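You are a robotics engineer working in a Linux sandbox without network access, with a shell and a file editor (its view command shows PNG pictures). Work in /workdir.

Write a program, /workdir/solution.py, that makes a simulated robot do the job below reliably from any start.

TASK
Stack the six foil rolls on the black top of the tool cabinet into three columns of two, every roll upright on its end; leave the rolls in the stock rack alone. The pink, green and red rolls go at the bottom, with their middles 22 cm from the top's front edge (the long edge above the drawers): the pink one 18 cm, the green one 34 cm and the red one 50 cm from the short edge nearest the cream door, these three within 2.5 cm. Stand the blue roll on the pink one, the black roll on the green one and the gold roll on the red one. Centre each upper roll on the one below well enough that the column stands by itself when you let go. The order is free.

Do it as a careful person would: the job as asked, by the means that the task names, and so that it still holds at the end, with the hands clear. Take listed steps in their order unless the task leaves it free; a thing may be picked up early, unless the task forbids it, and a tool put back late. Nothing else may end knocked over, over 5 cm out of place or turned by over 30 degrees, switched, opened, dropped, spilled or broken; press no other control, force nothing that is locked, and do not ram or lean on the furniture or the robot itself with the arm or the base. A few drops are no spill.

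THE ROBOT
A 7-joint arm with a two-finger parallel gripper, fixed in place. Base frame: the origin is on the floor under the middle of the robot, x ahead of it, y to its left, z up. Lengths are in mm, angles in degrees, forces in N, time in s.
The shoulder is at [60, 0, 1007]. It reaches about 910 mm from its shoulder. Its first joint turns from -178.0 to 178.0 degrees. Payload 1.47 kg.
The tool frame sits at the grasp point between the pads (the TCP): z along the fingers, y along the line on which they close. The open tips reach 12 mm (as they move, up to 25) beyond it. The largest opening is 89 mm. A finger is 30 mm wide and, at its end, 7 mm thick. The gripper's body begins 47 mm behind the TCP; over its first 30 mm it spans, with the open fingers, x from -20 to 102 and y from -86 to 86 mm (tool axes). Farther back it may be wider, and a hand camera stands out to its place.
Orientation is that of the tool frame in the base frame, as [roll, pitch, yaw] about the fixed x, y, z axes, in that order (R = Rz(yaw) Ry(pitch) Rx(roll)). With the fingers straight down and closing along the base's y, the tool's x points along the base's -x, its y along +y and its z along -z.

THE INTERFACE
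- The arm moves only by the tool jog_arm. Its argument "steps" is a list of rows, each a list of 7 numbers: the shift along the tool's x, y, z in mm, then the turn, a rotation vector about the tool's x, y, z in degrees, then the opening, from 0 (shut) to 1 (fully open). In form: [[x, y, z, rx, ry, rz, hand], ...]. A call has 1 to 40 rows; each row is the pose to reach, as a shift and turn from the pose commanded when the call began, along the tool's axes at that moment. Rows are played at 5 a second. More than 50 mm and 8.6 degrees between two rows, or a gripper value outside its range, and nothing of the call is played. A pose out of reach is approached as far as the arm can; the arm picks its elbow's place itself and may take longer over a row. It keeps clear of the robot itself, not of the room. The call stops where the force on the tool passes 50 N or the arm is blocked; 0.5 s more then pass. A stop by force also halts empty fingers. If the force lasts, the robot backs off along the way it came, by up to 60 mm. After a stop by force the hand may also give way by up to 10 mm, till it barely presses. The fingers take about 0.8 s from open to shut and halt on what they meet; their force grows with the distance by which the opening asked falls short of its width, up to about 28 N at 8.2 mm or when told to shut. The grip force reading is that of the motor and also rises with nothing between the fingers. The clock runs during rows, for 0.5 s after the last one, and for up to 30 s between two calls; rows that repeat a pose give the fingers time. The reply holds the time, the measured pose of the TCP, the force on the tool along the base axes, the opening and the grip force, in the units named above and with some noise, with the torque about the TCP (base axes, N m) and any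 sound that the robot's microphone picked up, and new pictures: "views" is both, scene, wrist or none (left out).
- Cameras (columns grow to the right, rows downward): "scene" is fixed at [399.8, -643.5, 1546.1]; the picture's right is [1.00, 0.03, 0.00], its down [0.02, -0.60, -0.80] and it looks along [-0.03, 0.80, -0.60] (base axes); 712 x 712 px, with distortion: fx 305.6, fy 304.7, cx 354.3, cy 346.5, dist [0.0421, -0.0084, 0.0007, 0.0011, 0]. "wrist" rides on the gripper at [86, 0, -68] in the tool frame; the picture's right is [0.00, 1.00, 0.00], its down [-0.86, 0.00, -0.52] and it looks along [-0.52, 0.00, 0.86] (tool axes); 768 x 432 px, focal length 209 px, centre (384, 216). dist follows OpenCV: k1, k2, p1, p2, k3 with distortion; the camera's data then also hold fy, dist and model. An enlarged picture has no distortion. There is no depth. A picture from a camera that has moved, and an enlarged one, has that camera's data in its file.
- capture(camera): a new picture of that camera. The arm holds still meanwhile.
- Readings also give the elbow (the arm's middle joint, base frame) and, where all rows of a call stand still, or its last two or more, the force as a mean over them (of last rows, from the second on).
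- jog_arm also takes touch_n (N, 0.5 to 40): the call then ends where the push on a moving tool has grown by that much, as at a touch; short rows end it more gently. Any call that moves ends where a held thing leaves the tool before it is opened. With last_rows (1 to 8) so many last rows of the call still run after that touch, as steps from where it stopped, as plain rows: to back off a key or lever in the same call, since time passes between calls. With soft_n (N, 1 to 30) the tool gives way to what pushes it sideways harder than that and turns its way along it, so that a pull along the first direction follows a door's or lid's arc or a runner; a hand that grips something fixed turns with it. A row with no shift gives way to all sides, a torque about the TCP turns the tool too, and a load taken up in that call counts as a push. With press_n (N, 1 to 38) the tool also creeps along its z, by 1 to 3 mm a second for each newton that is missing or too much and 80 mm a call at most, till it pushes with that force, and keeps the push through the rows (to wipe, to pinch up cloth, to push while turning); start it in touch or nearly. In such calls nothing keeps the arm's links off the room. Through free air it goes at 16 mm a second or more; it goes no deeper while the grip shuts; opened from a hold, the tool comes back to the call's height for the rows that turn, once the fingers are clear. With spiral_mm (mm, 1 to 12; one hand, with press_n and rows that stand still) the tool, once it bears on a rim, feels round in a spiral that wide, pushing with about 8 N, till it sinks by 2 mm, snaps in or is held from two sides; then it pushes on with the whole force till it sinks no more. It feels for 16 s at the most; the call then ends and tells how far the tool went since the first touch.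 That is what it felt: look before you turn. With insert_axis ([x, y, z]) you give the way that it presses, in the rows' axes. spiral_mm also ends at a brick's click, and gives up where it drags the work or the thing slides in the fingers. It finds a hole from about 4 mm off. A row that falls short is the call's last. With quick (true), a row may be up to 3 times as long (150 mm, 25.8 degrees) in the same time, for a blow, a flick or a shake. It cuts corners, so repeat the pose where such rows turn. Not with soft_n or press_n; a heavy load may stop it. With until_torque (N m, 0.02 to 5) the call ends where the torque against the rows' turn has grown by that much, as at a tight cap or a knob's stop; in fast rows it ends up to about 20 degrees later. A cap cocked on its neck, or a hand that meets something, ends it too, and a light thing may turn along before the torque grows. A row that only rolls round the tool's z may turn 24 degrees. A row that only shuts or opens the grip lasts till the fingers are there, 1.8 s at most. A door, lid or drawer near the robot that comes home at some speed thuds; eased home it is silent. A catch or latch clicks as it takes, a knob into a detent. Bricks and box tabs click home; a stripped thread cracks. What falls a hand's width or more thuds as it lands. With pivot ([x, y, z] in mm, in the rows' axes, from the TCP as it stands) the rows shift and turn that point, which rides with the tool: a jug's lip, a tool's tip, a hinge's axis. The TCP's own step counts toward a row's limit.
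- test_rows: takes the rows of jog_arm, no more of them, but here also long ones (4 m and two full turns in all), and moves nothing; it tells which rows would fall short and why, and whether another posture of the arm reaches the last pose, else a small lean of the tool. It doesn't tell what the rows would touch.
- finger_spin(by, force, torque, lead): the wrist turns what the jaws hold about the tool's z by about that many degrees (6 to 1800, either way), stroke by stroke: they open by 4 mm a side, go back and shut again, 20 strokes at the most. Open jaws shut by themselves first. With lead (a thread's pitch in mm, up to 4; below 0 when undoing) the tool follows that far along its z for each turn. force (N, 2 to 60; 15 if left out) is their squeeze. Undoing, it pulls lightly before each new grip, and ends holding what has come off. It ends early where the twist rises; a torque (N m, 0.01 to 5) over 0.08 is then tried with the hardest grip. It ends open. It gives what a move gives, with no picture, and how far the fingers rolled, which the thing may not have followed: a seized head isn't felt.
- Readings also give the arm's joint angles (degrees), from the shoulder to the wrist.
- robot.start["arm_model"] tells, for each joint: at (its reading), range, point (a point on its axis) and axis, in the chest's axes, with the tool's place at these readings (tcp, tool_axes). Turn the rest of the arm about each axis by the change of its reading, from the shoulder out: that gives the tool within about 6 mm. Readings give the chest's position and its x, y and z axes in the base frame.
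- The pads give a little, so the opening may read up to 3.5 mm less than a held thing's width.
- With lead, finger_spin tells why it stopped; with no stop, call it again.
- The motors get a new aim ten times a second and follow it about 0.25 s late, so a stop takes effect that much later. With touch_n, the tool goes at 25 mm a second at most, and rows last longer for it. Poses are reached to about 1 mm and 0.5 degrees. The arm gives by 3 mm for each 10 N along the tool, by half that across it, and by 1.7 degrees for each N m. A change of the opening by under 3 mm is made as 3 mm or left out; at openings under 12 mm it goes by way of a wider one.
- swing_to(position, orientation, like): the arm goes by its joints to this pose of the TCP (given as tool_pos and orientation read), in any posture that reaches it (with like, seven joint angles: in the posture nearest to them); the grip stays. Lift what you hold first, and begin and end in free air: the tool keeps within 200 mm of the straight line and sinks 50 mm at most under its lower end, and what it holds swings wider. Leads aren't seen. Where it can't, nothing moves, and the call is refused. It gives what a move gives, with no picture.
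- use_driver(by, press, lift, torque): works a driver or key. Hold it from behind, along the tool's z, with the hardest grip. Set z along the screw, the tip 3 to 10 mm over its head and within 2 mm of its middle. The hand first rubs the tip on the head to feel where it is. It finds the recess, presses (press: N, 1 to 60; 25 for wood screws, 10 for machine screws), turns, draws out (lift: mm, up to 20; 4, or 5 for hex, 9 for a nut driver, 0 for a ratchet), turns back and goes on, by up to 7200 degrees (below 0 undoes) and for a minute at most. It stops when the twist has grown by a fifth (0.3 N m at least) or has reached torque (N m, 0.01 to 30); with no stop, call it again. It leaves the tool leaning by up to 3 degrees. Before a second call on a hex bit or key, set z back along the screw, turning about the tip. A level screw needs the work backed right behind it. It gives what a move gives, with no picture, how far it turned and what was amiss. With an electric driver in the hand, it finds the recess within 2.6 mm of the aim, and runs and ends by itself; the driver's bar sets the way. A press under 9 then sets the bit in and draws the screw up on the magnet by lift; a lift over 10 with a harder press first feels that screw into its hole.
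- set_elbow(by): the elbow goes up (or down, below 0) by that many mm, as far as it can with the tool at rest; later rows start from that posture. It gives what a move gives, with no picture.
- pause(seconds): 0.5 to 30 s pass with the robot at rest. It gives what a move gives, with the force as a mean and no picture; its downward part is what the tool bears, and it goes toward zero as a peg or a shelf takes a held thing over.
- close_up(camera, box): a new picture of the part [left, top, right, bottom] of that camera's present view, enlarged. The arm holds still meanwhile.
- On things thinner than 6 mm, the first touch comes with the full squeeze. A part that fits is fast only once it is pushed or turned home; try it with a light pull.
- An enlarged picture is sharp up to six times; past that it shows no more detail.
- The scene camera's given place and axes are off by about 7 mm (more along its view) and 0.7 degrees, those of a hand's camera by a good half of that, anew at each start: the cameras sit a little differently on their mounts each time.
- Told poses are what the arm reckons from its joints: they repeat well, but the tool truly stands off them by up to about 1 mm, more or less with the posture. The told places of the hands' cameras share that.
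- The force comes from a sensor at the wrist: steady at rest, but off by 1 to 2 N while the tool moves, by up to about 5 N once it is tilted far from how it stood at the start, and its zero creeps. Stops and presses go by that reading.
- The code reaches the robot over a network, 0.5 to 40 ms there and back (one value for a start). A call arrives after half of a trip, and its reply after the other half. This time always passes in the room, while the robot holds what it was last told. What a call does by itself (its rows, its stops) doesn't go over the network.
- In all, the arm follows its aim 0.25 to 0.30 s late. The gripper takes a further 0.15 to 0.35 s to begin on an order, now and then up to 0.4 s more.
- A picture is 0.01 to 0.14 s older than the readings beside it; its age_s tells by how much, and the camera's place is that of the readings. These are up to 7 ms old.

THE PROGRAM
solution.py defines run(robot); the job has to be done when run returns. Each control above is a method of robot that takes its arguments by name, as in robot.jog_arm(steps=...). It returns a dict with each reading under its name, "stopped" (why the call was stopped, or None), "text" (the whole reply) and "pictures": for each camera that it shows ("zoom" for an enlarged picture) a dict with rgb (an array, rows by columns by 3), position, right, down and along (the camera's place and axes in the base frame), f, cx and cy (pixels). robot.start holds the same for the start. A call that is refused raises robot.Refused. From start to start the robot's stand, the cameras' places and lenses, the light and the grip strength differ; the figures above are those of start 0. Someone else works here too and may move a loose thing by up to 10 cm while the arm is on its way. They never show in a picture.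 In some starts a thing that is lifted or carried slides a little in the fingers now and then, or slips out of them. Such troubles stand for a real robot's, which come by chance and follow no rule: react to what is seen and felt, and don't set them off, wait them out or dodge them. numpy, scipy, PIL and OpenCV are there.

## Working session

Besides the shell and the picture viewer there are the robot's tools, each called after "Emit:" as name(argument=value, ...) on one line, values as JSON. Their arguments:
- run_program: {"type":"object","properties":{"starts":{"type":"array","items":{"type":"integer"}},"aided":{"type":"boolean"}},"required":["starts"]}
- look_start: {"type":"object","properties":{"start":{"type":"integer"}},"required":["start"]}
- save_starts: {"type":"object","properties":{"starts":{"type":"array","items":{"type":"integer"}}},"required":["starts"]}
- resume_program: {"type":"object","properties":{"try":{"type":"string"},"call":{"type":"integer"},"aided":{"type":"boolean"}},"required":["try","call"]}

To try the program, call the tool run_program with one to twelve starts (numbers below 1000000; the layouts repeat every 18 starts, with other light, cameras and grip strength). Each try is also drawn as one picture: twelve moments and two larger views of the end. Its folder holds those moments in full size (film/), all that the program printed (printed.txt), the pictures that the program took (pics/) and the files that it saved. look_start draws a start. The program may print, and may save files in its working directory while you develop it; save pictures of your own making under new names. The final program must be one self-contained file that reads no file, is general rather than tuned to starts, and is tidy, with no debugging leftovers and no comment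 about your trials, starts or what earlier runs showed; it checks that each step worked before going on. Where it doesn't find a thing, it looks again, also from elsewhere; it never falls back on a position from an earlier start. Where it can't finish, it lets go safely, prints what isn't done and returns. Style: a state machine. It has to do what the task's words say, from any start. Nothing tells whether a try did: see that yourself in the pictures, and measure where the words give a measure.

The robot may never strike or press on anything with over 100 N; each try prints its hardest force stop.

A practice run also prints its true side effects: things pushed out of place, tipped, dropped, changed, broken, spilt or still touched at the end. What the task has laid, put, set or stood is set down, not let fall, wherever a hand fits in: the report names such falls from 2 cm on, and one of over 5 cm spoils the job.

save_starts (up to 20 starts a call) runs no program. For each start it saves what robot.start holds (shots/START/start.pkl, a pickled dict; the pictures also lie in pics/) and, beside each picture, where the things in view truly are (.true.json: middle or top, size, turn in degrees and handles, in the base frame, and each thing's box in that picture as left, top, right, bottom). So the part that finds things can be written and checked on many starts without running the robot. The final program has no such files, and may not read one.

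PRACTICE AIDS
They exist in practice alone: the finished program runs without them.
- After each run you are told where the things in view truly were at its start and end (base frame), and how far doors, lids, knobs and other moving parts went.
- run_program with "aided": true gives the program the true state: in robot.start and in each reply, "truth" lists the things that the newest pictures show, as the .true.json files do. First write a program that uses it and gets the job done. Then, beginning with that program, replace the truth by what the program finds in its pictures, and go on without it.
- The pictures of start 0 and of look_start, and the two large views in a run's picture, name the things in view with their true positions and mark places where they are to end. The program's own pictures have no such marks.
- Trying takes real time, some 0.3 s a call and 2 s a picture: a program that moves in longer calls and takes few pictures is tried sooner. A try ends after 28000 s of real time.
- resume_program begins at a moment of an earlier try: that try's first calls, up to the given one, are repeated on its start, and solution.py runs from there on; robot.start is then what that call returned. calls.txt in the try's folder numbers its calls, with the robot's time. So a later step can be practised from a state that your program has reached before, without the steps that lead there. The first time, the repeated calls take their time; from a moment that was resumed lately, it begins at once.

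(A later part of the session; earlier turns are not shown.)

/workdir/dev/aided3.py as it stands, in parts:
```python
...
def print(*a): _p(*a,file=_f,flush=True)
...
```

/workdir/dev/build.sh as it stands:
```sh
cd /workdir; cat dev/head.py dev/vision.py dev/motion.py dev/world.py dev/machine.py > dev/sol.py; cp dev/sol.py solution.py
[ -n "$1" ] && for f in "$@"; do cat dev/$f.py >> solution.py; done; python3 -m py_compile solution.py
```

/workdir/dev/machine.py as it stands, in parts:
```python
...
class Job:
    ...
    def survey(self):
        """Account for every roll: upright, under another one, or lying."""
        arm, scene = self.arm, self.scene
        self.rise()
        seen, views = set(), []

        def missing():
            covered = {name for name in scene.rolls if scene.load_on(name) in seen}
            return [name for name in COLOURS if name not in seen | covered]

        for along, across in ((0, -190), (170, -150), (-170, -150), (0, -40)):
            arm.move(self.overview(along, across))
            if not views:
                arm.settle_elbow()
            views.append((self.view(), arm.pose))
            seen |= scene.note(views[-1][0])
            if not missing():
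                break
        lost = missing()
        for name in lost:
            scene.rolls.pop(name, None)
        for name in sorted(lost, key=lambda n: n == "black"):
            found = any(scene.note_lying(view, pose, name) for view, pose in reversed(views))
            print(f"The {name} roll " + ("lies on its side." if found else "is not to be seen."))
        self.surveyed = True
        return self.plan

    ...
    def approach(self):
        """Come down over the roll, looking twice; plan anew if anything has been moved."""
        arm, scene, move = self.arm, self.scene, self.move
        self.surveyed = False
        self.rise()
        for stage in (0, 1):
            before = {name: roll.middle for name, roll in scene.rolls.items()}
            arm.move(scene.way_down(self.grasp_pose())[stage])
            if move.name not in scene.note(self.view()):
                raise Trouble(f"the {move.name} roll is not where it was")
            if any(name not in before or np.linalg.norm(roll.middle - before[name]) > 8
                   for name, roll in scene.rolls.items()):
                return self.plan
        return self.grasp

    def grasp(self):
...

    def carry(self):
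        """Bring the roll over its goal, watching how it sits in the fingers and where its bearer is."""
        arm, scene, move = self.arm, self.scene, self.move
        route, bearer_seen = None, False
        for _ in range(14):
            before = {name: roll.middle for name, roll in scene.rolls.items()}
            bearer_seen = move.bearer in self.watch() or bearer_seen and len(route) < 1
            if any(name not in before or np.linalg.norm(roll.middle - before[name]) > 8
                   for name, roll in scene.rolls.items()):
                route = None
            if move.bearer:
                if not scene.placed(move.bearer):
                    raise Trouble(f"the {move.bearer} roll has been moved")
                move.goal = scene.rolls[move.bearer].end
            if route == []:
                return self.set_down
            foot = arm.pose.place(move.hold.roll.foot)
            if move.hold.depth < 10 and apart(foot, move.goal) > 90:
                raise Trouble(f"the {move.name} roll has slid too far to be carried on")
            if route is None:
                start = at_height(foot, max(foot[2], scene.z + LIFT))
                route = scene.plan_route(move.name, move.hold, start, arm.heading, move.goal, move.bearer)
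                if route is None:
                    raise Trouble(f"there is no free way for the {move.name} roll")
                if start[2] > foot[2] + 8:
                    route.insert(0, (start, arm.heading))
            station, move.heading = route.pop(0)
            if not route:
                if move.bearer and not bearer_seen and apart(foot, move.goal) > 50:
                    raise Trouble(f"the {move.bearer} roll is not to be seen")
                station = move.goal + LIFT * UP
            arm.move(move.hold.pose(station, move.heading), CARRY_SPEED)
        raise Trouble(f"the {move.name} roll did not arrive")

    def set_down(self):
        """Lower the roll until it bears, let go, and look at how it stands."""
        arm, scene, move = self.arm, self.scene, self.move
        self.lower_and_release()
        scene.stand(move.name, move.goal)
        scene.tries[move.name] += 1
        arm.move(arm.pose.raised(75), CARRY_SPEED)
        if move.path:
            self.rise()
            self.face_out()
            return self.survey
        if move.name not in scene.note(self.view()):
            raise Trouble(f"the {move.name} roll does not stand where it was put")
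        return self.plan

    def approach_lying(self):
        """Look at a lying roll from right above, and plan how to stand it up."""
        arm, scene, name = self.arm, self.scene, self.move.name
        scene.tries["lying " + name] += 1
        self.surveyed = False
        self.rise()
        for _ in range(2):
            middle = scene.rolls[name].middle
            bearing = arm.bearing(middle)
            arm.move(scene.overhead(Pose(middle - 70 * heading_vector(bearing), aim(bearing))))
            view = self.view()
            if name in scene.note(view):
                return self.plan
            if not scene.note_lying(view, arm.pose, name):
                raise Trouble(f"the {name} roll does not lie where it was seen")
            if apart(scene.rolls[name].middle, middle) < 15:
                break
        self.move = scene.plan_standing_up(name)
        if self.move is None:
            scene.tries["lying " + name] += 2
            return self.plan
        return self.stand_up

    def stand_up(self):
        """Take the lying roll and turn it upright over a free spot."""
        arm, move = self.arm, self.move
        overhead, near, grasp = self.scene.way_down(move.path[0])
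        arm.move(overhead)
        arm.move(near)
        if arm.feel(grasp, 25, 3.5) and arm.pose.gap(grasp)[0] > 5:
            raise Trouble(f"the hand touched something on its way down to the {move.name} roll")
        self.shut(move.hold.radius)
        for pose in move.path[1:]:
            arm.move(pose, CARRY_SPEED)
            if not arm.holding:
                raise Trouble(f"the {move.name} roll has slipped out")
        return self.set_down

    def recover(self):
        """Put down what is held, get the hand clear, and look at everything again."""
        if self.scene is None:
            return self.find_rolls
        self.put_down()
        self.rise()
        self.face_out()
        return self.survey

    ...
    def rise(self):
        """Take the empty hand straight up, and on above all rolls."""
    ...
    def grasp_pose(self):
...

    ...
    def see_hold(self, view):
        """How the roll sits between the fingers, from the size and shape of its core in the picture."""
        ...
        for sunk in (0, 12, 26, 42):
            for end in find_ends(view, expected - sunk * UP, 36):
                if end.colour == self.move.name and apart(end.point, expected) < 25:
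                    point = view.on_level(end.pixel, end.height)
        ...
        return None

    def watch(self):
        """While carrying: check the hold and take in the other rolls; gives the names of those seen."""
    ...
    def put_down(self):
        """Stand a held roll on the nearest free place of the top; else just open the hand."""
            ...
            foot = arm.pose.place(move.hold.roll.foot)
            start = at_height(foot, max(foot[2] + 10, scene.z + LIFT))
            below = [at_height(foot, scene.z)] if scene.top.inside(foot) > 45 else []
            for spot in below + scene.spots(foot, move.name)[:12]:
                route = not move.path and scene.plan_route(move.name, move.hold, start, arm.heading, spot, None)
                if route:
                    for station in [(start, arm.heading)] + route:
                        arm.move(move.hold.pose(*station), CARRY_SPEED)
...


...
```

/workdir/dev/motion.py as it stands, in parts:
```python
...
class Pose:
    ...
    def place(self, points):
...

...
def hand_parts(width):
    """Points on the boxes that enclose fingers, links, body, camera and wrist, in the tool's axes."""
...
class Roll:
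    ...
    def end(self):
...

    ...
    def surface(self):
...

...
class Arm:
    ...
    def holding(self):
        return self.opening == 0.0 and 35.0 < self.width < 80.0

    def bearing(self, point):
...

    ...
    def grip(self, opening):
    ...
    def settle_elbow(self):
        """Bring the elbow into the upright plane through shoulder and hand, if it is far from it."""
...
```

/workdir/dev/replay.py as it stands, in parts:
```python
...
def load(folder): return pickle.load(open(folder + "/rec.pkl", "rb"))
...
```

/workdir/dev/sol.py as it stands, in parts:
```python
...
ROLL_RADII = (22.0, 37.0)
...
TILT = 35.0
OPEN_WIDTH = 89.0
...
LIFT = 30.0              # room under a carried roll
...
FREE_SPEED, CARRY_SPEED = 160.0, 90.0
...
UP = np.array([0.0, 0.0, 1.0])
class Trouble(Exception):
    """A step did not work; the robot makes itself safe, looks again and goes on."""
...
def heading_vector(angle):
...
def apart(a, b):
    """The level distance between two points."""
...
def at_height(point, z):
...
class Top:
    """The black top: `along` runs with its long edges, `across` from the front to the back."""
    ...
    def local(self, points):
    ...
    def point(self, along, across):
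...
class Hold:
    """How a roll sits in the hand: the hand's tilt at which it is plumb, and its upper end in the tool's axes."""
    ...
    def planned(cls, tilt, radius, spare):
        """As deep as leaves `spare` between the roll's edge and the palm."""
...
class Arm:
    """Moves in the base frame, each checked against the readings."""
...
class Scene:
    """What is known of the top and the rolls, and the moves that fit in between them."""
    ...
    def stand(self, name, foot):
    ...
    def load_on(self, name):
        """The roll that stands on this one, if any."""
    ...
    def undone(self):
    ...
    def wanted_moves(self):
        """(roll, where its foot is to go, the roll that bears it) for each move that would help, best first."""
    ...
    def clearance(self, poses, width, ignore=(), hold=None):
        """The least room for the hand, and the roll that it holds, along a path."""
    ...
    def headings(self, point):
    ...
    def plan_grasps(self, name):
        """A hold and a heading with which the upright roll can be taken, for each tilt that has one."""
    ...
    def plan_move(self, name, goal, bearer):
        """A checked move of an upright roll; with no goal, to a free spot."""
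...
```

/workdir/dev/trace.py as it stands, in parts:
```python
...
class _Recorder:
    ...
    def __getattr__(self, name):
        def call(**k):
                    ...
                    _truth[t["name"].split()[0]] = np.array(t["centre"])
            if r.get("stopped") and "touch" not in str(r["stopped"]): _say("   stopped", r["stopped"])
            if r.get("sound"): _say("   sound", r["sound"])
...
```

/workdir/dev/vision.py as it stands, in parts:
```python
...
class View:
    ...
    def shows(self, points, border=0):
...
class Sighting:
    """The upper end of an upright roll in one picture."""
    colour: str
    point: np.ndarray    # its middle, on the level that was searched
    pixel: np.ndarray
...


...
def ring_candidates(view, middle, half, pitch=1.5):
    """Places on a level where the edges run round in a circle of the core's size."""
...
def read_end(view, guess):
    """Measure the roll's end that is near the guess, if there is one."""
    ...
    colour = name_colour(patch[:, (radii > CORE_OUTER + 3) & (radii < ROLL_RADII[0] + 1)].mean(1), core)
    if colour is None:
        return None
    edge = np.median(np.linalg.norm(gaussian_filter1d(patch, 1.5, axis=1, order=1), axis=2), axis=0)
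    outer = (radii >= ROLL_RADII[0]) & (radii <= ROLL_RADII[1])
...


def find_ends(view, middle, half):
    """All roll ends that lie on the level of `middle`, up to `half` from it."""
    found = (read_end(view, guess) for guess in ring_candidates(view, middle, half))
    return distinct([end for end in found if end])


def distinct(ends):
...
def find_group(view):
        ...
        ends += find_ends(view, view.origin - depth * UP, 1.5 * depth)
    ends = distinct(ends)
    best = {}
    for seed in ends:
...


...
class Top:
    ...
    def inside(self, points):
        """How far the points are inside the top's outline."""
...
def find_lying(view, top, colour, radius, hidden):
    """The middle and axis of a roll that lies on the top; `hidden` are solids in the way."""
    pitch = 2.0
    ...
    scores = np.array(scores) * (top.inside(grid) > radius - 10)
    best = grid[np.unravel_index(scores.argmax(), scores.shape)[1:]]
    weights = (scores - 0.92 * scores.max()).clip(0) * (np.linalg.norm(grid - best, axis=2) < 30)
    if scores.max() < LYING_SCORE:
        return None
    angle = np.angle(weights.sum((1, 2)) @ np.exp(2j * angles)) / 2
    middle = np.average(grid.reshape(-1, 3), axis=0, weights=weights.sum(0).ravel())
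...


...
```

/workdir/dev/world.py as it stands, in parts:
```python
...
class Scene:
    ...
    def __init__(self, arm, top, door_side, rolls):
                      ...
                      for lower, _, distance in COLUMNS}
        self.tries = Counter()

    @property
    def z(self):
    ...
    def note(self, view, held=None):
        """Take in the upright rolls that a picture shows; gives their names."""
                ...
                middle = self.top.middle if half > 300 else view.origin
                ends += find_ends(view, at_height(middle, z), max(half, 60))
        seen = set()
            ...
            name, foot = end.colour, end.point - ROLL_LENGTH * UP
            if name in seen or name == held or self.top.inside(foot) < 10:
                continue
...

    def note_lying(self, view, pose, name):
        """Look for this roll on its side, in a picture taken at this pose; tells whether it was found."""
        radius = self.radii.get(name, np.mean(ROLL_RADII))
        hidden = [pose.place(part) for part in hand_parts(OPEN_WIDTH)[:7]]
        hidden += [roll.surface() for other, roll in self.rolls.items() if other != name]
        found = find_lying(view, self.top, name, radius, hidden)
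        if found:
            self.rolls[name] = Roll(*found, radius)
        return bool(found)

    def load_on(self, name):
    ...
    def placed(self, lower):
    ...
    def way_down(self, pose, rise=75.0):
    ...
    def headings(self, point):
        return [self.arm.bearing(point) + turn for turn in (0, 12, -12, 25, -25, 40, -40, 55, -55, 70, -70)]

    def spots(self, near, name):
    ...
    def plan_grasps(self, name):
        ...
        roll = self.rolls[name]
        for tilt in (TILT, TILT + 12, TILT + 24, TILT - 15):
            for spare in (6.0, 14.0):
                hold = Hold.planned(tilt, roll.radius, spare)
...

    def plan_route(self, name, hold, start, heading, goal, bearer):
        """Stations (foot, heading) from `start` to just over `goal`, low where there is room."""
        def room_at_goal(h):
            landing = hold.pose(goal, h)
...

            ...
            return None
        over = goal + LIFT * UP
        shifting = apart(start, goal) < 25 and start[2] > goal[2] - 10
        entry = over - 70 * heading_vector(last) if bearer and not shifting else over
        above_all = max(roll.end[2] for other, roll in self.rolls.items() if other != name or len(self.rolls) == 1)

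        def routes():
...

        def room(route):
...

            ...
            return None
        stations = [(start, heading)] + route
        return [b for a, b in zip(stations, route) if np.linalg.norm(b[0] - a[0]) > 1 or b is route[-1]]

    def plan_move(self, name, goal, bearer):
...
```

```bash
cd /workdir && python3 - <<'EOF'
def sub(p,pairs):
    s=open(p).read()
    for a,b in pairs:
        assert s.count(a)==1,(p,a,s.count(a))
        s=s.replace(a,b)
    open(p,'w').write(s)
sub('dev/vision.py',[
("    colour: str\n","    colour: str          # None where glare or shade hides it\n"),
('''    if colour is None:
        return None
    edge =''','''    edge ='''),
('''def find_ends(view, middle, half):
    """All roll ends that lie on the level of `middle`, up to `half` from it."""
    found = (read_end(view, guess) for guess in ring_candidates(view, middle, half))
''','''def find_ends(view, middle, half, expected=()):
    """All roll ends that lie on the level of `middle`, up to `half` from it or where expected."""
    guesses = [*ring_candidates(view, middle, half), *(point for point in expected if view.shows(point))]
    found = (read_end(view, guess) for guess in guesses)
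'''),
("    ends = distinct(ends)\n","    ends = distinct([end for end in ends if end.colour])\n"),
('''    best = grid[np.unravel_index(scores.argmax(), scores.shape)[1:]]
    weights = (scores - 0.92 * scores.max()).clip(0) * (np.linalg.norm(grid - best, axis=2) < 30)
    if scores.max() < LYING_SCORE:
        return None
''','''    if scores.max() < 0.75:
        return None
    best = grid[np.unravel_index(scores.argmax(), scores.shape)[1:]]
    weights = (scores - 0.92 * scores.max()).clip(0) * (np.linalg.norm(grid - best, axis=2) < 30)
'''),
('"""The middle and axis of a roll that lies on the top; `hidden` are solids in the way."""','"""The score, middle and axis of a roll that lies on the top; `hidden` are solids in the way."""'),
])
sub('dev/motion.py',[
("        return self.opening == 0.0 and 35.0 < self.width < 80.0","        return self.opening == 0.0 and self.width > 8.0"),
])
sub('dev/world.py',[
("        self.tries = Counter()\n","        self.tries = Counter()\n        self.setbacks = 0        # failed steps in a row; each brings another turn of the hand\n"),
("                ends += find_ends(view, at_height(middle, z), max(half, 60))",
 "                expected = [roll.end for name, roll in self.rolls.items()\n                            if name != held and abs(roll.end[2] - z) < 5]\n                ends += find_ends(view, at_height(middle, z), max(half, 60), expected)"),
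("            if name in seen or name == held or self.top.inside(foot) < 10:","            if name in (None, held, *seen) or self.top.inside(foot) < 10:"),
('''    def note_lying(self, view, pose, name):
        """Look for this roll on its side, in a picture taken at this pose; tells whether it was found."""
        radius = self.radii.get(name, np.mean(ROLL_RADII))
        hidden = [pose.place(part) for part in hand_parts(OPEN_WIDTH)[:7]]
        hidden += [roll.surface() for other, roll in self.rolls.items() if other != name]
        found = find_lying(view, self.top, name, radius, hidden)
        if found:
            self.rolls[name] = Roll(*found, radius)
        return bool(found)
''','''    def note_lying(self, looks, name):
        """Look for this roll on its side in (picture, hand's pose) pairs; tells whether it was found."""
        radius = self.radii.get(name, np.mean(ROLL_RADII))
        others = [roll.surface() for other, roll in self.rolls.items() if other != name]
        matches = (find_lying(view, self.top, name, radius,
                              others + [pose.place(part) for part in hand_parts(OPEN_WIDTH)[:7]])
                   for view, pose in looks)
        best = max(filter(None, matches), key=lambda match: match[0], default=None)
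        if best:
            self.rolls[name] = Roll(best[1], best[2], radius)
        return bool(best)

    def places(self):
        return {name: roll.middle for name, roll in self.rolls.items()}

    def changed_from(self, places):
        return any(name not in places or np.linalg.norm(roll.middle - places[name]) > 8
                   for name, roll in self.rolls.items())
'''),
('''        return [self.arm.bearing(point) + turn for turn in (0, 12, -12, 25, -25, 40, -40, 55, -55, 70, -70)]
''','''        liked = (0, 25, -25, 40, -40)[self.setbacks % 5]
        turns = sorted((0, 12, -12, 25, -25, 40, -40, 55, -55, 70, -70), key=lambda turn: abs(turn - liked))
        return [self.arm.bearing(point) + turn for turn in turns]
'''),
("        for tilt in (TILT, TILT + 12, TILT + 24, TILT - 15):\n",
 "        for tilt in TILT + np.array((12, 0, 24, -15) if self.setbacks % 3 == 2 else (0, 12, 24, -15)):\n"),
("        above_all = max(roll.end[2] for other, roll in self.rolls.items() if other != name or len(self.rolls) == 1)\n",
 "        above_all = max((roll.end[2] for other, roll in self.rolls.items() if other != name), default=self.z)\n"),
])
s=open('dev/machine.py').read()
a=s.index("    def carry(self):"); b=s.index("    def set_down")
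s=s[:a]+'''    def carry(self):
        """Bring the roll over its goal, watching how it sits in the fingers and where the others are."""
        arm, scene, move = self.arm, self.scene, self.move
        route = None
        for _ in range(14):
            before = scene.places()
            seen = self.watch()
            if move.bearer:
                if not scene.placed(move.bearer):
                    raise Trouble(f"the {move.bearer} roll has been moved")
                move.goal = scene.rolls[move.bearer].end
            foot = arm.pose.place(move.hold.roll.foot)
            if route is None or scene.changed_from(before):
                route = scene.plan_route(move.name, move.hold, foot, arm.heading, move.goal, move.bearer)
                if route is None:
                    raise Trouble(f"there is no free way for the {move.name} roll")
            if not route:
                return self.set_down
            if move.hold.depth < 10 and apart(foot, move.goal) > 90:
                raise Trouble(f"the {move.name} roll has slid too far to be carried on")
            station, move.heading = route.pop(0)
            if not route:
                if move.bearer and move.bearer not in seen and apart(foot, move.goal) > 50:
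                    raise Trouble(f"the {move.bearer} roll is not to be seen")
                station = move.goal + LIFT * UP
            arm.move(move.hold.pose(station, move.heading), CARRY_SPEED)
        raise Trouble(f"the {move.name} roll did not arrive")

'''+s[b:]
open('dev/machine.py','w').write(s)
sub('dev/world.py',[
('''    def plan_route(self, name, hold, start, heading, goal, bearer):
        """Stations (foot, heading) from `start` to just over `goal`, low where there is room."""
''','''    def plan_route(self, name, hold, foot, heading, goal, bearer):
        """Stations (foot, heading) from `foot` to just over `goal`, low where there is room."""
'''),
("        over = goal + LIFT * UP\n","        start, over = at_height(foot, max(foot[2], self.z + LIFT)), goal + LIFT * UP\n"),
('''        stations = [(start, heading)] + route
        return [b for a, b in zip(stations, route) if np.linalg.norm(b[0] - a[0]) > 1 or b is route[-1]]
''','''        stations = [(foot, heading), (start, heading), *route]
        return [b for a, b in zip(stations, stations[1:]) if np.linalg.norm(b[0] - a[0]) > 8 or b is route[-1]]
'''),
])
sub('dev/machine.py',[
("        seen, views = set(), []","        seen, looks = set(), []"),
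('''            if not views:
                arm.settle_elbow()
            views.append((self.view(), arm.pose))
            seen |= scene.note(views[-1][0])
''','''            if not looks:
                arm.settle_elbow()
            looks.append((self.view(), arm.pose))
            seen |= scene.note(looks[-1][0])
'''),
("            found = any(scene.note_lying(view, pose, name) for view, pose in reversed(views))\n","            found = scene.note_lying(looks, name)\n"),
('''        for stage in (0, 1):
            before = {name: roll.middle for name, roll in scene.rolls.items()}
            arm.move(scene.way_down(self.grasp_pose())[stage])
            if move.name not in scene.note(self.view()):
                raise Trouble(f"the {move.name} roll is not where it was")
            if any(name not in before or np.linalg.norm(roll.middle - before[name]) > 8
                   for name, roll in scene.rolls.items()):
                return self.plan
        return self.grasp
''','''        before = scene.places()
        for stage in (0, 1):
            arm.move(scene.way_down(self.grasp_pose())[stage])
            seen = scene.note(self.view())
            if scene.changed_from(before):
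                return self.plan
        if move.name not in seen:
            raise Trouble(f"the {move.name} roll is not where it was")
        return self.grasp
'''),
("        scene.tries[move.name] += 1\n","        scene.tries[move.name] += 1\n        scene.setbacks = 0\n"),
("            if not scene.note_lying(view, arm.pose, name):","            if not scene.note_lying([(view, arm.pose)], name):"),
('''            return self.find_rolls
        self.put_down()''','''            return self.find_rolls
        self.scene.setbacks += 1
        self.put_down()'''),
('''            for end in find_ends(view, expected - sunk * UP, 36):
                if end.colour == self.move.name and apart(end.point, expected) < 25:''','''            for end in find_ends(view, expected - sunk * UP, 36, [expected - sunk * UP]):
                if apart(end.point, expected) < 25:'''),
('''        if not arm.holding:
            arm.grip(1.0)
            return
''','''        if not arm.holding:
            self.rise()
            arm.grip(1.0)
            return
'''),
('''            start = at_height(foot, max(foot[2] + 10, scene.z + LIFT))
''',''),
("move.name, move.hold, start, arm.heading, spot, None)","move.name, move.hold, foot, arm.heading, spot, None)"),
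("for station in [(start, arm.heading)] + route:","for station in route:"),
])
sub('dev/trace.py',[('"touch" not in str(r["stopped"])','"as was asked" not in str(r["stopped"])')])
EOF
sh dev/build.sh trace
cat > dev/summ.py <<'EOF'
"""One line per try: errors against the true goals (aided tries), and the unusual lines of the trace."""
import sys, glob, re, numpy as np
sys.path.insert(0,'/workdir/dev'); from replay import load
for d in sorted(glob.glob(f'/workdir/runs/{sys.argv[1]}_start*')):
    lines=[l.rstrip()[:170] for l in open(d+'/trace.txt') if re.search(r'note#|!!|stopped|sound|hook',l) or (re.search(r'carry|set_down|grasp',l) and 'tilt 35.0' not in l and 'tilt 47.0' not in l)]
    print(d.split('/')[-1],*lines,sep='\n  ')
EOF
```

```text
(no output)
```

Emit:
run_program(starts=[104,105,106,107,108,109,110,111,112,113,114,115], aided=true)

```text
start 104: the program ran to its end; ended at 223 s after 162 calls; force stops 0; side effects: none; picture: runs/010_start104/film.png
truly, at the start (base frame, mm): pink foil roll middle [608.0, 71.0, 1022.0], turned 45.0 degrees; tool cabinet top top [543.0, 331.0, 960.0], turned -45.0 degrees; blue foil roll middle [721.0, 113.0, 1022.0], turned 45.0 degrees; green foil roll middle [488.0, 177.0, 1022.0], turned 45.0 degrees; black foil roll middle [389.0, 276.0, 1022.0], turned 45.0 degrees; red foil roll middle [283.0, 396.0, 1022.0], turned 45.0 degrees; gold foil roll middle [325.0, 509.0, 1022.0], turned 45.0 degrees
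truly, at the end (base frame, mm): pink foil roll middle [654.0, 213.0, 1022.0], turned 57.0 degrees; tool cabinet top top [543.0, 331.0, 960.0], turned -45.0 degrees; blue foil roll middle [654.0, 213.0, 1147.0], turned 15.0 degrees; green foil roll middle [541.0, 326.0, 1022.0], turned 57.0 degrees; black foil roll middle [541.0, 326.0, 1147.0], turned 39.0 degrees; red foil roll middle [428.0, 439.0, 1022.0], turned 35.0 degrees; gold foil roll middle [428.0, 440.0, 1147.0], turned 45.0 degrees
truly, parts that move: top tool cabinet drawer slides from 0 (shut) to 375 (open) mm: 0 at the start, 0 to 0 on the way, 0 at the end; second tool cabinet drawer slides from 0 (shut) to 375 (open) mm: 0 at the start, 0 to 0 on the way, 0 at the end; third tool cabinet drawer slides from 0 (shut) to 375 (open) mm: 0 at the start, 0 to 0 on the way, 0 at the end
Done: the three columns stand, and the hand is clear.

start 105: the program ran to its end; ended at 221 s after 160 calls; force stops 0; side effects: none; picture: runs/010_start105/film.png
truly, at the start (base frame, mm): pink foil roll middle [537.0, 212.0, 1022.0], turned 45.0 degrees; tool cabinet top top [472.0, 472.0, 960.0], turned -45.0 degrees; blue foil roll middle [651.0, 254.0, 1022.0], turned 45.0 degrees; green foil roll middle [417.0, 318.0, 1022.0], turned 45.0 degrees; black foil roll middle [318.0, 417.0, 1022.0], turned 45.0 degrees; red foil roll middle [212.0, 537.0, 1022.0], turned 45.0 degrees; gold foil roll middle [255.0, 650.0, 1022.0], turned 45.0 degrees
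truly, at the end (base frame, mm): pink foil roll middle [583.0, 354.0, 1022.0], turned 54.0 degrees; tool cabinet top top [472.0, 472.0, 960.0], turned -45.0 degrees; blue foil roll middle [583.0, 353.0, 1147.0], turned 31.0 degrees; green foil roll middle [469.0, 467.0, 1022.0], turned 51.0 degrees; black foil roll middle [469.0, 468.0, 1147.0], turned 35.0 degrees; red foil roll middle [355.0, 579.0, 1022.0], turned 33.0 degrees; gold foil roll middle [355.0, 579.0, 1147.0], turned 59.0 degrees
truly, parts that move: top tool cabinet drawer slides from 0 (shut) to 375 (open) mm: 0 at the start, 0 to 0 on the way, 0 at the end; second tool cabinet drawer slides from 0 (shut) to 375 (open) mm: 0 at the start, 0 to 0 on the way, 0 at the end; third tool cabinet drawer slides from 0 (shut) to 375 (open) mm: 0 at the start, 0 to 0 on the way, 0 at the end
Done: the three columns stand, and the hand is clear.

start 106: the program ran to its end; ended at 222 s after 161 calls; force stops 0; side effects: none; picture: runs/010_start106/film.png
truly, at the start (base frame, mm): pink foil roll middle [608.0, 71.0, 1022.0], turned 45.0 degrees; tool cabinet top top [543.0, 331.0, 960.0], turned -45.0 degrees; blue foil roll middle [721.0, 113.0, 1022.0], turned 45.0 degrees; green foil roll middle [488.0, 177.0, 1022.0], turned 45.0 degrees; black foil roll middle [389.0, 276.0, 1022.0], turned 45.0 degrees; red foil roll middle [283.0, 396.0, 1022.0], turned 45.0 degrees; gold foil roll middle [325.0, 509.0, 1022.0], turned 45.0 degrees
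truly, at the end (base frame, mm): pink foil roll middle [653.0, 212.0, 1022.0], turned 58.0 degrees; blue foil roll middle [654.0, 212.0, 1147.0], turned 13.0 degrees; green foil roll middle [540.0, 325.0, 1022.0], turned 57.0 degrees; black foil roll middle [541.0, 326.0, 1147.0], turned 45.0 degrees; red foil roll middle [426.0, 438.0, 1022.0], turned 35.0 degrees; gold foil roll middle [426.0, 438.0, 1147.0], turned 45.0 degrees
truly, parts that move: top tool cabinet drawer slides from 0 (shut) to 375 (open) mm: 0 at the start, 0 to 0 on the way, 0 at the end
Done: the three columns stand, and the hand is clear.

start 107: the program ran to its end; ended at 234 s after 174 calls; force stops 0; side effects: none; picture: runs/010_start107/film.png
truly, at the start (base frame, mm): pink foil roll middle [608.0, 71.0, 1022.0], turned 45.0 degrees; tool cabinet top top [543.0, 331.0, 960.0], turned -45.0 degrees; blue foil roll middle [721.0, 113.0, 1022.0], turned 45.0 degrees; green foil roll middle [488.0, 177.0, 1022.0], turned 45.0 degrees; black foil roll middle [389.0, 276.0, 1022.0], turned 45.0 degrees; red foil roll middle [283.0, 396.0, 1022.0], turned 45.0 degrees; gold foil roll middle [325.0, 509.0, 1022.0], turned 45.0 degrees
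truly, at the end (base frame, mm): pink foil roll middle [653.0, 213.0, 1022.0], turned 57.0 degrees; tool cabinet top top [543.0, 331.0, 960.0], turned -45.0 degrees; blue foil roll middle [654.0, 214.0, 1147.0], turned 11.0 degrees; green foil roll middle [539.0, 326.0, 1022.0], turned 56.0 degrees; black foil roll middle [538.0, 326.0, 1147.0], turned 39.0 degrees; red foil roll middle [426.0, 438.0, 1022.0], turned 35.0 degrees; gold foil roll middle [426.0, 439.0, 1147.0], turned 44.0 degrees
truly, parts that move: top tool cabinet drawer slides from 0 (shut) to 375 (open) mm: 0 at the start, 0 to 0 on the way, 0 at the end; second tool cabinet drawer slides from 0 (shut) to 375 (open) mm: 0 at the start, 0 to 0 on the way, 0 at the end; third tool cabinet drawer slides from 0 (shut) to 375 (open) mm: 0 at the start, 0 to 0 on the way, 0 at the end
Done: the three columns stand, and the hand is clear.

start 108: the program ran to its end; ended at 227 s after 166 calls; force stops 0; side effects: none; picture: runs/010_start108/film.png
truly, at the start (base frame, mm): pink foil roll middle [502.0, 247.0, 1022.0], turned 45.0 degrees; tool cabinet top top [437.0, 508.0, 960.0], turned -45.0 degrees; blue foil roll middle [615.0, 290.0, 1022.0], turned 45.0 degrees; green foil roll middle [382.0, 353.0, 1022.0], turned 45.0 degrees; black foil roll middle [283.0, 452.0, 1022.0], turned 45.0 degrees; red foil roll middle [177.0, 573.0, 1022.0], turned 45.0 degrees; gold foil roll middle [219.0, 686.0, 1022.0], turned 45.0 degrees
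truly, at the end (base frame, mm): pink foil roll middle [547.0, 389.0, 1022.0], turned 54.0 degrees; blue foil roll middle [547.0, 389.0, 1147.0], turned 45.0 degrees; green foil roll middle [433.0, 502.0, 1022.0], turned 51.0 degrees; black foil roll middle [434.0, 502.0, 1147.0], turned 35.0 degrees; red foil roll middle [320.0, 615.0, 1022.0], turned 34.0 degrees; gold foil roll middle [321.0, 613.0, 1147.0], turned 60.0 degrees
truly, parts that move: top tool cabinet drawer slides from 0 (shut) to 375 (open) mm: 0 at the start, 0 to 0 on the way, 0 at the end
Done: the three columns stand, and the hand is clear.

start 109: the program ran to its end; ended at 218 s after 159 calls; force stops 0; side effects: none; picture: runs/010_start109/film.png
truly, at the start (base frame, mm): pink foil roll middle [502.0, 177.0, 1022.0], turned 45.0 degrees; tool cabinet top top [437.0, 437.0, 960.0], turned -45.0 degrees; blue foil roll middle [615.0, 219.0, 1022.0], turned 45.0 degrees; green foil roll middle [382.0, 283.0, 1022.0], turned 45.0 degrees; black foil roll middle [283.0, 382.0, 1022.0], turned 45.0 degrees; red foil roll middle [177.0, 502.0, 1022.0], turned 45.0 degrees; gold foil roll middle [219.0, 615.0, 1022.0], turned 45.0 degrees
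truly, at the end (base frame, mm): pink foil roll middle [546.0, 318.0, 1022.0], turned 56.0 degrees; blue foil roll middle [546.0, 318.0, 1147.0], turned 32.0 degrees; green foil roll middle [432.0, 432.0, 1022.0], turned 53.0 degrees; black foil roll middle [431.0, 433.0, 1147.0], turned 34.0 degrees; red foil roll middle [319.0, 545.0, 1022.0], turned 33.0 degrees; gold foil roll middle [318.0, 546.0, 1147.0], turned 51.0 degrees
truly, parts that move: top tool cabinet drawer slides from 0 (shut) to 375 (open) mm: 0 at the start, 0 to 0 on the way, 0 at the end
Done: the three columns stand, and the hand is clear.

start 110: the program ran to its end; ended at 230 s after 167 calls; force stops 0; side effects: none; picture: runs/010_start110/film.png
truly, at the start (base frame, mm): pink foil roll middle [537.0, 212.0, 1022.0], turned 45.0 degrees; tool cabinet top top [472.0, 472.0, 960.0], turned -45.0 degrees; blue foil roll middle [651.0, 254.0, 1022.0], turned 45.0 degrees; green foil roll middle [417.0, 318.0, 1022.0], turned 45.0 degrees; black foil roll middle [318.0, 417.0, 1022.0], turned 45.0 degrees; red foil roll middle [212.0, 537.0, 1022.0], turned 45.0 degrees; gold foil roll middle [255.0, 650.0, 1022.0], turned 45.0 degrees
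truly, at the end (base frame, mm): pink foil roll middle [582.0, 354.0, 1022.0], turned 55.0 degrees; blue foil roll middle [581.0, 355.0, 1147.0], turned 31.0 degrees; green foil roll middle [469.0, 467.0, 1022.0], turned 52.0 degrees; black foil roll middle [469.0, 467.0, 1147.0], turned 36.0 degrees; red foil roll middle [355.0, 580.0, 1022.0], turned 33.0 degrees; gold foil roll middle [355.0, 580.0, 1147.0], turned 60.0 degrees
truly, parts that move: top tool cabinet drawer slides from 0 (shut) to 375 (open) mm: 0 at the start, 0 to 0 on the way, 0 at the end
Done: the three columns stand, and the hand is clear.

start 111: the program ran to its end; ended at 225 s after 164 calls; force stops 0; side effects: none; picture: runs/010_start111/film.png
truly, at the start (base frame, mm): pink foil roll middle [608.0, 71.0, 1022.0], turned 45.0 degrees; tool cabinet top top [543.0, 331.0, 960.0], turned -45.0 degrees; blue foil roll middle [721.0, 113.0, 1022.0], turned 45.0 degrees; green foil roll middle [488.0, 177.0, 1022.0], turned 45.0 degrees; black foil roll middle [389.0, 276.0, 1022.0], turned 45.0 degrees; red foil roll middle [283.0, 396.0, 1022.0], turned 45.0 degrees; gold foil roll middle [325.0, 509.0, 1022.0], turned 45.0 degrees
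truly, at the end (base frame, mm): pink foil roll middle [654.0, 212.0, 1022.0], turned 57.0 degrees; blue foil roll middle [654.0, 212.0, 1147.0], turned 16.0 degrees; green foil roll middle [541.0, 325.0, 1022.0], turned 57.0 degrees; black foil roll middle [541.0, 325.0, 1147.0], turned 39.0 degrees; red foil roll middle [426.0, 438.0, 1022.0], turned 35.0 degrees; gold foil roll middle [427.0, 439.0, 1147.0], turned 44.0 degrees
truly, parts that move: top tool cabinet drawer slides from 0 (shut) to 375 (open) mm: 0 at the start, 0 to 0 on the way, 0 at the end
Done: the three columns stand, and the hand is clear.

start 112: the program ran to its end; ended at 227 s after 167 calls; force stops 0; side effects: none; picture: runs/010_start112/film.png
truly, at the start (base frame, mm): pink foil roll middle [502.0, 247.0, 1022.0], turned 45.0 degrees; tool cabinet top top [437.0, 508.0, 960.0], turned -45.0 degrees; blue foil roll middle [615.0, 290.0, 1022.0], turned 45.0 degrees; green foil roll middle [382.0, 353.0, 1022.0], turned 45.0 degrees; black foil roll middle [283.0, 452.0, 1022.0], turned 45.0 degrees; red foil roll middle [177.0, 573.0, 1022.0], turned 45.0 degrees; gold foil roll middle [219.0, 686.0, 1022.0], turned 45.0 degrees
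truly, at the end (base frame, mm): pink foil roll middle [547.0, 389.0, 1022.0], turned 55.0 degrees; blue foil roll middle [547.0, 390.0, 1147.0], turned 45.0 degrees; green foil roll middle [434.0, 503.0, 1022.0], turned 51.0 degrees; black foil roll middle [434.0, 503.0, 1147.0], turned 36.0 degrees; red foil roll middle [320.0, 616.0, 1022.0], turned 33.0 degrees; gold foil roll middle [320.0, 616.0, 1147.0], turned 60.0 degrees
truly, parts that move: top tool cabinet drawer slides from 0 (shut) to 375 (open) mm: 0 at the start, 0 to 0 on the way, 0 at the end
Done: the three columns stand, and the hand is clear.

start 113: the program ran to its end; ended at 217 s after 158 calls; force stops 0; side effects: none; picture: runs/010_start113/film.png
truly, at the start (base frame, mm): pink foil roll middle [502.0, 177.0, 1022.0], turned 45.0 degrees; tool cabinet top top [437.0, 437.0, 960.0], turned -45.0 degrees; blue foil roll middle [615.0, 219.0, 1022.0], turned 45.0 degrees; green foil roll middle [382.0, 283.0, 1022.0], turned 45.0 degrees; black foil roll middle [283.0, 382.0, 1022.0], turned 45.0 degrees; red foil roll middle [177.0, 502.0, 1022.0], turned 45.0 degrees; gold foil roll middle [219.0, 615.0, 1022.0], turned 45.0 degrees
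truly, at the end (base frame, mm): pink foil roll middle [546.0, 318.0, 1022.0], turned 56.0 degrees; blue foil roll middle [547.0, 319.0, 1147.0], turned 31.0 degrees; green foil roll middle [433.0, 432.0, 1022.0], turned 53.0 degrees; black foil roll middle [433.0, 432.0, 1147.0], turned 34.0 degrees; red foil roll middle [320.0, 545.0, 1022.0], turned 29.0 degrees; gold foil roll middle [320.0, 546.0, 1147.0], turned 59.0 degrees
truly, parts that move: top tool cabinet drawer slides from 0 (shut) to 375 (open) mm: 0 at the start, 0 to 0 on the way, 0 at the end; second tool cabinet drawer slides from 0 (shut) to 375 (open) mm: 0 at the start, 0 to 0 on the way, 0 at the end
Done: the three columns stand, and the hand is clear.

start 114: the program ran to its end; ended at 219 s after 158 calls; force stops 0; side effects: none; picture: runs/010_start114/film.png
truly, at the start (base frame, mm): pink foil roll middle [537.0, 212.0, 1022.0], turned 45.0 degrees; tool cabinet top top [472.0, 472.0, 960.0], turned -45.0 degrees; blue foil roll middle [651.0, 254.0, 1022.0], turned 45.0 degrees; green foil roll middle [417.0, 318.0, 1022.0], turned 45.0 degrees; black foil roll middle [318.0, 417.0, 1022.0], turned 45.0 degrees; red foil roll middle [212.0, 537.0, 1022.0], turned 45.0 degrees; gold foil roll middle [255.0, 650.0, 1022.0], turned 45.0 degrees
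truly, at the end (base frame, mm): pink foil roll middle [585.0, 351.0, 1022.0], turned 54.0 degrees; blue foil roll middle [586.0, 351.0, 1147.0], turned 25.0 degrees; green foil roll middle [472.0, 464.0, 1022.0], turned 52.0 degrees; black foil roll middle [471.0, 463.0, 1147.0], turned 33.0 degrees; red foil roll middle [358.0, 577.0, 1022.0], turned 33.0 degrees; gold foil roll middle [359.0, 577.0, 1147.0], turned 9.0 degrees
truly, parts that move: top tool cabinet drawer slides from 0 (shut) to 375 (open) mm: 0 at the start, 0 to 0 on the way, 0 at the end
Done: the three columns stand, and the hand is clear.

start 115: the program ran to its end; ended at 223 s after 168 calls; force stops 0; side effects: none; picture: runs/010_start115/film.png
truly, at the start (base frame, mm): pink foil roll middle [608.0, 71.0, 1022.0], turned 45.0 degrees; tool cabinet top top [543.0, 331.0, 960.0], turned -45.0 degrees; blue foil roll middle [721.0, 113.0, 1022.0], turned 45.0 degrees; green foil roll middle [488.0, 177.0, 1022.0], turned 45.0 degrees; black foil roll middle [389.0, 276.0, 1022.0], turned 45.0 degrees; red foil roll middle [283.0, 396.0, 1022.0], turned 45.0 degrees; gold foil roll middle [325.0, 509.0, 1022.0], turned 45.0 degrees
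truly, at the end (base frame, mm): pink foil roll middle [654.0, 213.0, 1022.0], turned 57.0 degrees; tool cabinet top top [543.0, 331.0, 960.0], turned -45.0 degrees; blue foil roll middle [655.0, 212.0, 1147.0], turned 12.0 degrees; green foil roll middle [541.0, 325.0, 1022.0], turned 56.0 degrees; black foil roll middle [542.0, 325.0, 1147.0], turned 40.0 degrees; red foil roll middle [428.0, 439.0, 1022.0], turned 34.0 degrees; gold foil roll middle [427.0, 436.0, 1147.0], turned 44.0 degrees
truly, parts that move: top tool cabinet drawer slides from 0 (shut) to 375 (open) mm: 0 at the start, 0 to 0 on the way, 0 at the end; second tool cabinet drawer slides from 0 (shut) to 375 (open) mm: 0 at the start, 0 to 0 on the way, 0 at the end; third tool cabinet drawer slides from 0 (shut) to 375 (open) mm: 0 at the start, 0 to 0 on the way, 0 at the end
Done: the three columns stand, and the hand is clear.
```

```bash
cd /workdir; python3 dev/summ.py 010; du -sh runs; grep -h " cpu " runs/010_*/trace.txt | awk '{print $2,$5}' | sort -k2 -n -r | head -3
```

```text
010_start104
010_start105
010_start106
  #58 carry 80.3 cpu 0.9 [ 427.6  438.5 1090.9] w 58.9 red tilt 32.4 depth 24.5 [ 11.9  -0.  -21.4] h 0 [427.3 437.3 960.4]
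  #64 set_down 88.6 cpu 0.3 [ 428.   438.8 1134.6] w 88.3 red tilt 32.4 depth 24.3 [ 11.8   0.  -21.3] h 0 [427.3 437.3 960.4]
010_start107
010_start108
010_start109
010_start110
010_start111
010_start112
010_start113
010_start114
  #100 carry 136.9 cpu 2.6 [ 472.4  464.2 1212.6] w 48.9 black tilt 32.7 depth 27.6 [ 14.2   0.4 -23.6] h -0 [ 472.1  463.6 1085.5]
  #106 set_down 145.7 cpu 0.8 [ 472.8  464.8 1257. ] w 88.4 black tilt 32.7 depth 27.7 [ 13.9   0.4 -24. ] h -0 [ 472.1  463.6 1085.5]
010_start115
  #159 carry 209.4 cpu 1.9 [ 428.   438.2 1209.6] w 52.0 gold tilt 32.8 depth 30.3 [ 17.5  -0.1 -24.8] h 0 [ 428.4  438.5 1085.6]
  #165 set_down 217.7 cpu 0.5 [ 426.9  437.4 1255. ] w 88.4 gold tilt 32.8 depth 29.9 [ 16.7   0.3 -24.8] h 0 [ 428.4  438.5 1085.6]
2.1G	runs
measure 8.8
measure 6.5
measure 5.9
```

```bash
cd /workdir && cat > dev/events.py <<'EOF'
"""True moves of rolls that are not held, slides in the fingers, and forces."""
import sys, glob, numpy as np
sys.path.insert(0,'/workdir/dev'); from replay import load
for d in sorted(glob.glob(f'/workdir/runs/{sys.argv[1]}_start*')):
    rec=load(d); last={}; out=[]; tcp=None; shut=False; since={}; rel={}; fmax=0
    for k,(n,a,r) in enumerate(rec):
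        if isinstance(r,str): out.append(f'#{k} refused'); continue
        if 'tool_pos' in r:
            tcp=np.array(r['tool_pos']); shut=r['gripper_width']<80; fmax=max(fmax,np.abs(r['force']).max())
        for t in r.get('truth') or []:
            if 'centre' not in t or t['centre'][2]<900: continue
            c=np.array(t['centre']); nm=t['name']
            held=np.linalg.norm(c-tcp)<70
            if nm in last and not held and not last[nm][1] and np.linalg.norm(c-last[nm][0])>3: out.append(f'#{k} {nm} moved {c-last[nm][0]}')
            if held and shut:
                dz=tcp[2]-c[2]
                if nm in rel and abs(dz-rel[nm])>2.5: out.append(f'#{k} {nm.split()[0]} slid {dz-rel[nm]:.0f} tilt {t["tilt"]}')
                rel[nm]=dz
            else: rel.pop(nm,None)
            last[nm]=(c,held)
    print(d.split('/')[-1],'F %.0f'%fmax,'; '.join(out))
EOF
python3 dev/events.py 010; python3 dev/events.py 009
```

```text
010_start104 F 4 
010_start105 F 4 
010_start106 F 4 
010_start107 F 4 
010_start108 F 4 
010_start109 F 4 
010_start110 F 5 
010_start111 F 5 
010_start112 F 4 #3 refused
010_start113 F 4 
010_start114 F 4 #94 black slid 3 tilt 2
010_start115 F 4 
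009_start101 F 4 
009_start102 F 4 
009_start103 F 4 
```

```bash
cd /workdir && cat > dev/plantest.py <<'EOF'
import pickle,sys,types,time;sys.path.insert(0,'/workdir/dev')
from sol import *
from replay import load
np.set_printoptions(precision=0,suppress=True,linewidth=200)
start=load('/workdir/runs/010_start104')[0][2]
arm=Arm(types.SimpleNamespace(start=start))
UV={'pink':(230,-138,34.5),'blue':(280,-28,28.5),'green':(70,-148,31),'black':(-70,-148,25.5),'red':(-230,-138,31),'gold':(-280,-28,26.5)}
def fresh(c):
    top=Top(np.array([*c,960.]),heading_vector(-45),heading_vector(45),np.array([335,221.]))
    return Scene(arm,top,1,{n:Roll(top.point(u,v)+62.5*UP,UP,r) for n,(u,v,r) in UV.items()})
def step(sc):
    for name,goal,bearer in sc.wanted_moves():
        m=sc.plan_move(name,goal,bearer)
        if m: sc.stand(name,m.goal); sc.tries[name]+=1; return m
CS=[(437,508),(437,437),(472,472),(543,331)]
if __name__=='__main__':
    fails=0; N=0; worst=0; counts=Counter()
    for seed in range(int(sys.argv[1]),int(sys.argv[2])):
        rng=np.random.default_rng(seed); sc=fresh(CS[seed%4]); stage=rng.integers(6)
        for _ in range(stage): step(sc)
        nxt=sc.wanted_moves()[0]
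        cand=[n for n in sc.rolls if not sc.load_on(n) and sc.rolls[n].foot[2]<1000]
        name=nxt[0] if rng.random()<.5 else rng.choice(cand)
        while True:
            f=sc.rolls[name].foot+rng.uniform(30,100)*heading_vector(rng.uniform(0,360)); r=sc.rolls[name].radius
            if sc.top.inside(f)>r+8 and all(apart(f,o.foot)>r+o.radius+3 for n,o in sc.rolls.items() if n!=name): break
        sc.stand(name,f); desc={n:sc.top.local(o.foot) for n,o in sc.rolls.items()}
        seq=[]
        for k in range(16):
            t=time.time(); m=step(sc); worst=max(worst,time.time()-t)
            if not m: break
            seq.append(m.name+('' if m.hold.tilt==35 else '%d'%m.hold.tilt))
        counts[len(seq)+stage]+=1
        if sc.undone(): fails+=1; print(seed,'stage',stage,name,desc[name],seq,'gap %.0f'%min(apart(f,sc.top.point(*d))-r-UV[n][2] for n,d in desc.items() if n!=name))
    print('fails',fails,sorted(counts.items()),'worst cpu %.1f'%worst)
EOF
(OMP_NUM_THREADS=1 timeout 550 python3 dev/plantest.py 0 150 > /tmp/p1.txt &  OMP_NUM_THREADS=1 timeout 550 python3 dev/plantest.py 150 300 > /tmp/p2.txt; wait); cat /tmp/p1.txt /tmp/p2.txt | cut -c1-200
```

```text
28 stage 3 gold [-234.   42.] ['black', 'blue'] gap 31
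44 stage 4 gold [-232.    5.] ['blue'] gap 15
50 stage 4 gold [-224.   12.] ['blue'] gap 9
82 stage 4 gold [-244.   -0.] ['blue'] gap 27
110 stage 3 gold [-233.  -28.] ['black', 'blue'] gap 19
130 stage 4 gold [-224.   29.] ['blue'] gap 15
fails 6 [(np.int64(5), 6), (np.int64(6), 118), (np.int64(7), 26)] worst cpu 0.4
170 stage 4 gold [-245.   -3.] ['blue'] gap 27
182 stage 4 gold [-218.   17.] ['blue'] gap 5
fails 2 [(np.int64(5), 2), (np.int64(6), 116), (np.int64(7), 32)] worst cpu 0.5
```

```bash
cd /workdir && cat > /tmp/t12.py <<'EOF'
import sys; sys.path.insert(0,'/workdir/dev')
from plantest import *
for c,uv in ((0,(-234,42)),(2,(-244,0)),(2,(-233,-28)),(2,(-218,17))):
    sc=fresh(CS[c])
    for _ in range(5): step(sc)
    sc.stand('gold',sc.top.point(*uv)); roll=sc.rolls['gold']
    print(c,uv,apart(roll.foot,arm.shoulder))
    for tilt in (35,47,59,20):
        hold=Hold.planned(tilt,roll.radius,6)
        print('  ',tilt,np.array([sc.clearance(sc.way_down(hold.pose(roll.foot,h)),89,['gold']) for h in sc.headings(roll.foot)]))
    for hold,h in sc.plan_grasps('gold'):
        print('   grasp',hold.tilt,round(h-arm.bearing(roll.foot)),sc.plan_route('gold',hold,roll.foot+30*UP,h,sc.rolls['red'].end,'red') is not None)
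    print([m[0] for m in sc.wanted_moves()])
EOF
python3 /tmp/t12.py
```

```text
0 (-234, 42) 743.39129713388
   35 [  1.  -5.  -5.  -5.  -9. -inf -inf -inf -inf -inf -inf]
   47 [ -4. -13. -13. -15. -16. -16. -17. -inf -inf -inf -inf]
   59 [-19. -24. -21. -23. -22. -25. -17. -24. -24. -inf -inf]
   20 [-inf -inf -inf -inf -inf -inf -inf -inf -inf -inf -inf]
['blue', 'gold', 'blue', 'gold']
2 (-244, 0) 687.5813308643146
   35 [-16.  -8. -19.  -5. -11.  -5.  -5. -17. -17. -inf -inf]
   47 [-18. -15. -19. -12. -12. -13.  -5. -14. -32. -inf -inf]
   59 [-27. -22. -19. -21. -11. -21.  -5. -23. -41. -25. -95.]
   20 [-12. -inf -inf -inf -inf -inf -inf -inf -inf -inf -inf]
['blue', 'gold', 'blue', 'gold']
2 (-233, -28) 657.5462656772654
   35 [-15. -19. -11. -14. -14.  -7. -13. -17.  -6. -inf -inf]
   47 [-15. -25. -11. -16. -14. -15. -14. -19. -21. -22. -72.]
   59 [-19. -28. -11. -25. -14. -25. -14. -22. -29. -28. -84.]
   20 [-15. -15. -11. -11. -15.  -0. -10. -inf -inf -inf -inf]
['gold', 'blue', 'gold', 'blue']
2 (-218, 17) 692.8865093297624
   35 [-15.  -9. -20.  -5. -28.  -7. -24. -inf -inf -inf -inf]
   47 [-16. -16. -26. -15. -27. -15. -25. -18. -25. -inf -inf]
   59 [-24. -29. -27. -22. -26. -21. -25. -21. -26. -21. -77.]
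   20 [-inf -inf -inf -inf -inf -inf -inf -inf -inf -inf -inf]
['blue', 'gold', 'blue', 'gold']
```

```bash
cd /workdir && cat > /tmp/t12.py <<'EOF'
import sys; sys.path.insert(0,'/workdir/dev')
from plantest import *
for c,uv in ((0,(-234,42)),(0,(-232,5)),(2,(-224,12)),(2,(-244,0)),(2,(-233,-28)),(2,(-224,29)),(2,(-218,17))):
    sc=fresh(CS[c])
    for _ in range(5): step(sc)
    sc.stand('gold',sc.top.point(*uv))
    for n in ('gold','red'):
        roll=sc.rolls[n]; out=[]
        for w in (89,2*roll.radius+14):
            for sp in (6,14,20):
                b=max((sc.clearance(sc.way_down(Hold.planned(t,roll.radius,sp).pose(roll.foot,arm.bearing(roll.foot)+h),50)[1:],w,[n]),t,h) for t in (10,20,28,35,47,59) for h in range(-90,91,10))
                out.append('%.0f(%d,%d)'%b)
        print(c,uv,n,*out)
EOF
python3 /tmp/t12.py
```

```text
0 (-234, 42) gold 1(35,0) 5(35,20) 12(35,20) 1(35,0) 5(35,20) 12(35,20)
0 (-234, 42) red 34(28,20) 37(20,20) 39(20,20) 34(28,20) 37(20,20) 39(20,20)
0 (-232, 5) gold -1(28,30) 8(28,30) 12(28,30) -1(28,30) 6(28,30) 11(28,30)
0 (-232, 5) red 14(35,30) 17(20,30) 17(20,30) 13(35,30) 16(20,30) 16(20,30)
2 (-224, 12) gold -0(20,20) 5(28,30) 10(28,30) 0(20,20) 3(28,30) 7(28,30)
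2 (-224, 12) red 15(20,30) 15(20,30) 15(20,30) 13(20,30) 13(20,30) 13(20,40)
2 (-244, 0) gold 7(20,30) 9(28,40) 15(28,30) 7(20,30) 9(28,40) 15(28,30)
2 (-244, 0) red 19(20,30) 19(20,30) 19(20,30) 19(20,30) 19(20,30) 19(20,30)
2 (-233, -28) gold 3(20,50) 9(20,50) 11(20,50) 3(20,50) 9(20,50) 11(20,50)
2 (-233, -28) red 5(20,-50) 10(28,-60) 14(28,-60) 5(20,-50) 11(28,-60) 14(28,-60)
2 (-224, 29) gold 1(28,30) 8(28,30) 15(28,30) 1(28,30) 8(28,30) 15(28,30)
2 (-224, 29) red 26(35,30) 26(35,30) 29(20,30) 25(35,30) 25(35,30) 28(20,30)
2 (-218, 17) gold 1(20,20) 7(28,30) 11(28,30) -1(28,30) 3(28,30) 6(28,30)
2 (-218, 17) red 17(20,30) 17(20,30) 17(20,30) 14(20,30) 14(20,30) 14(20,30)
```

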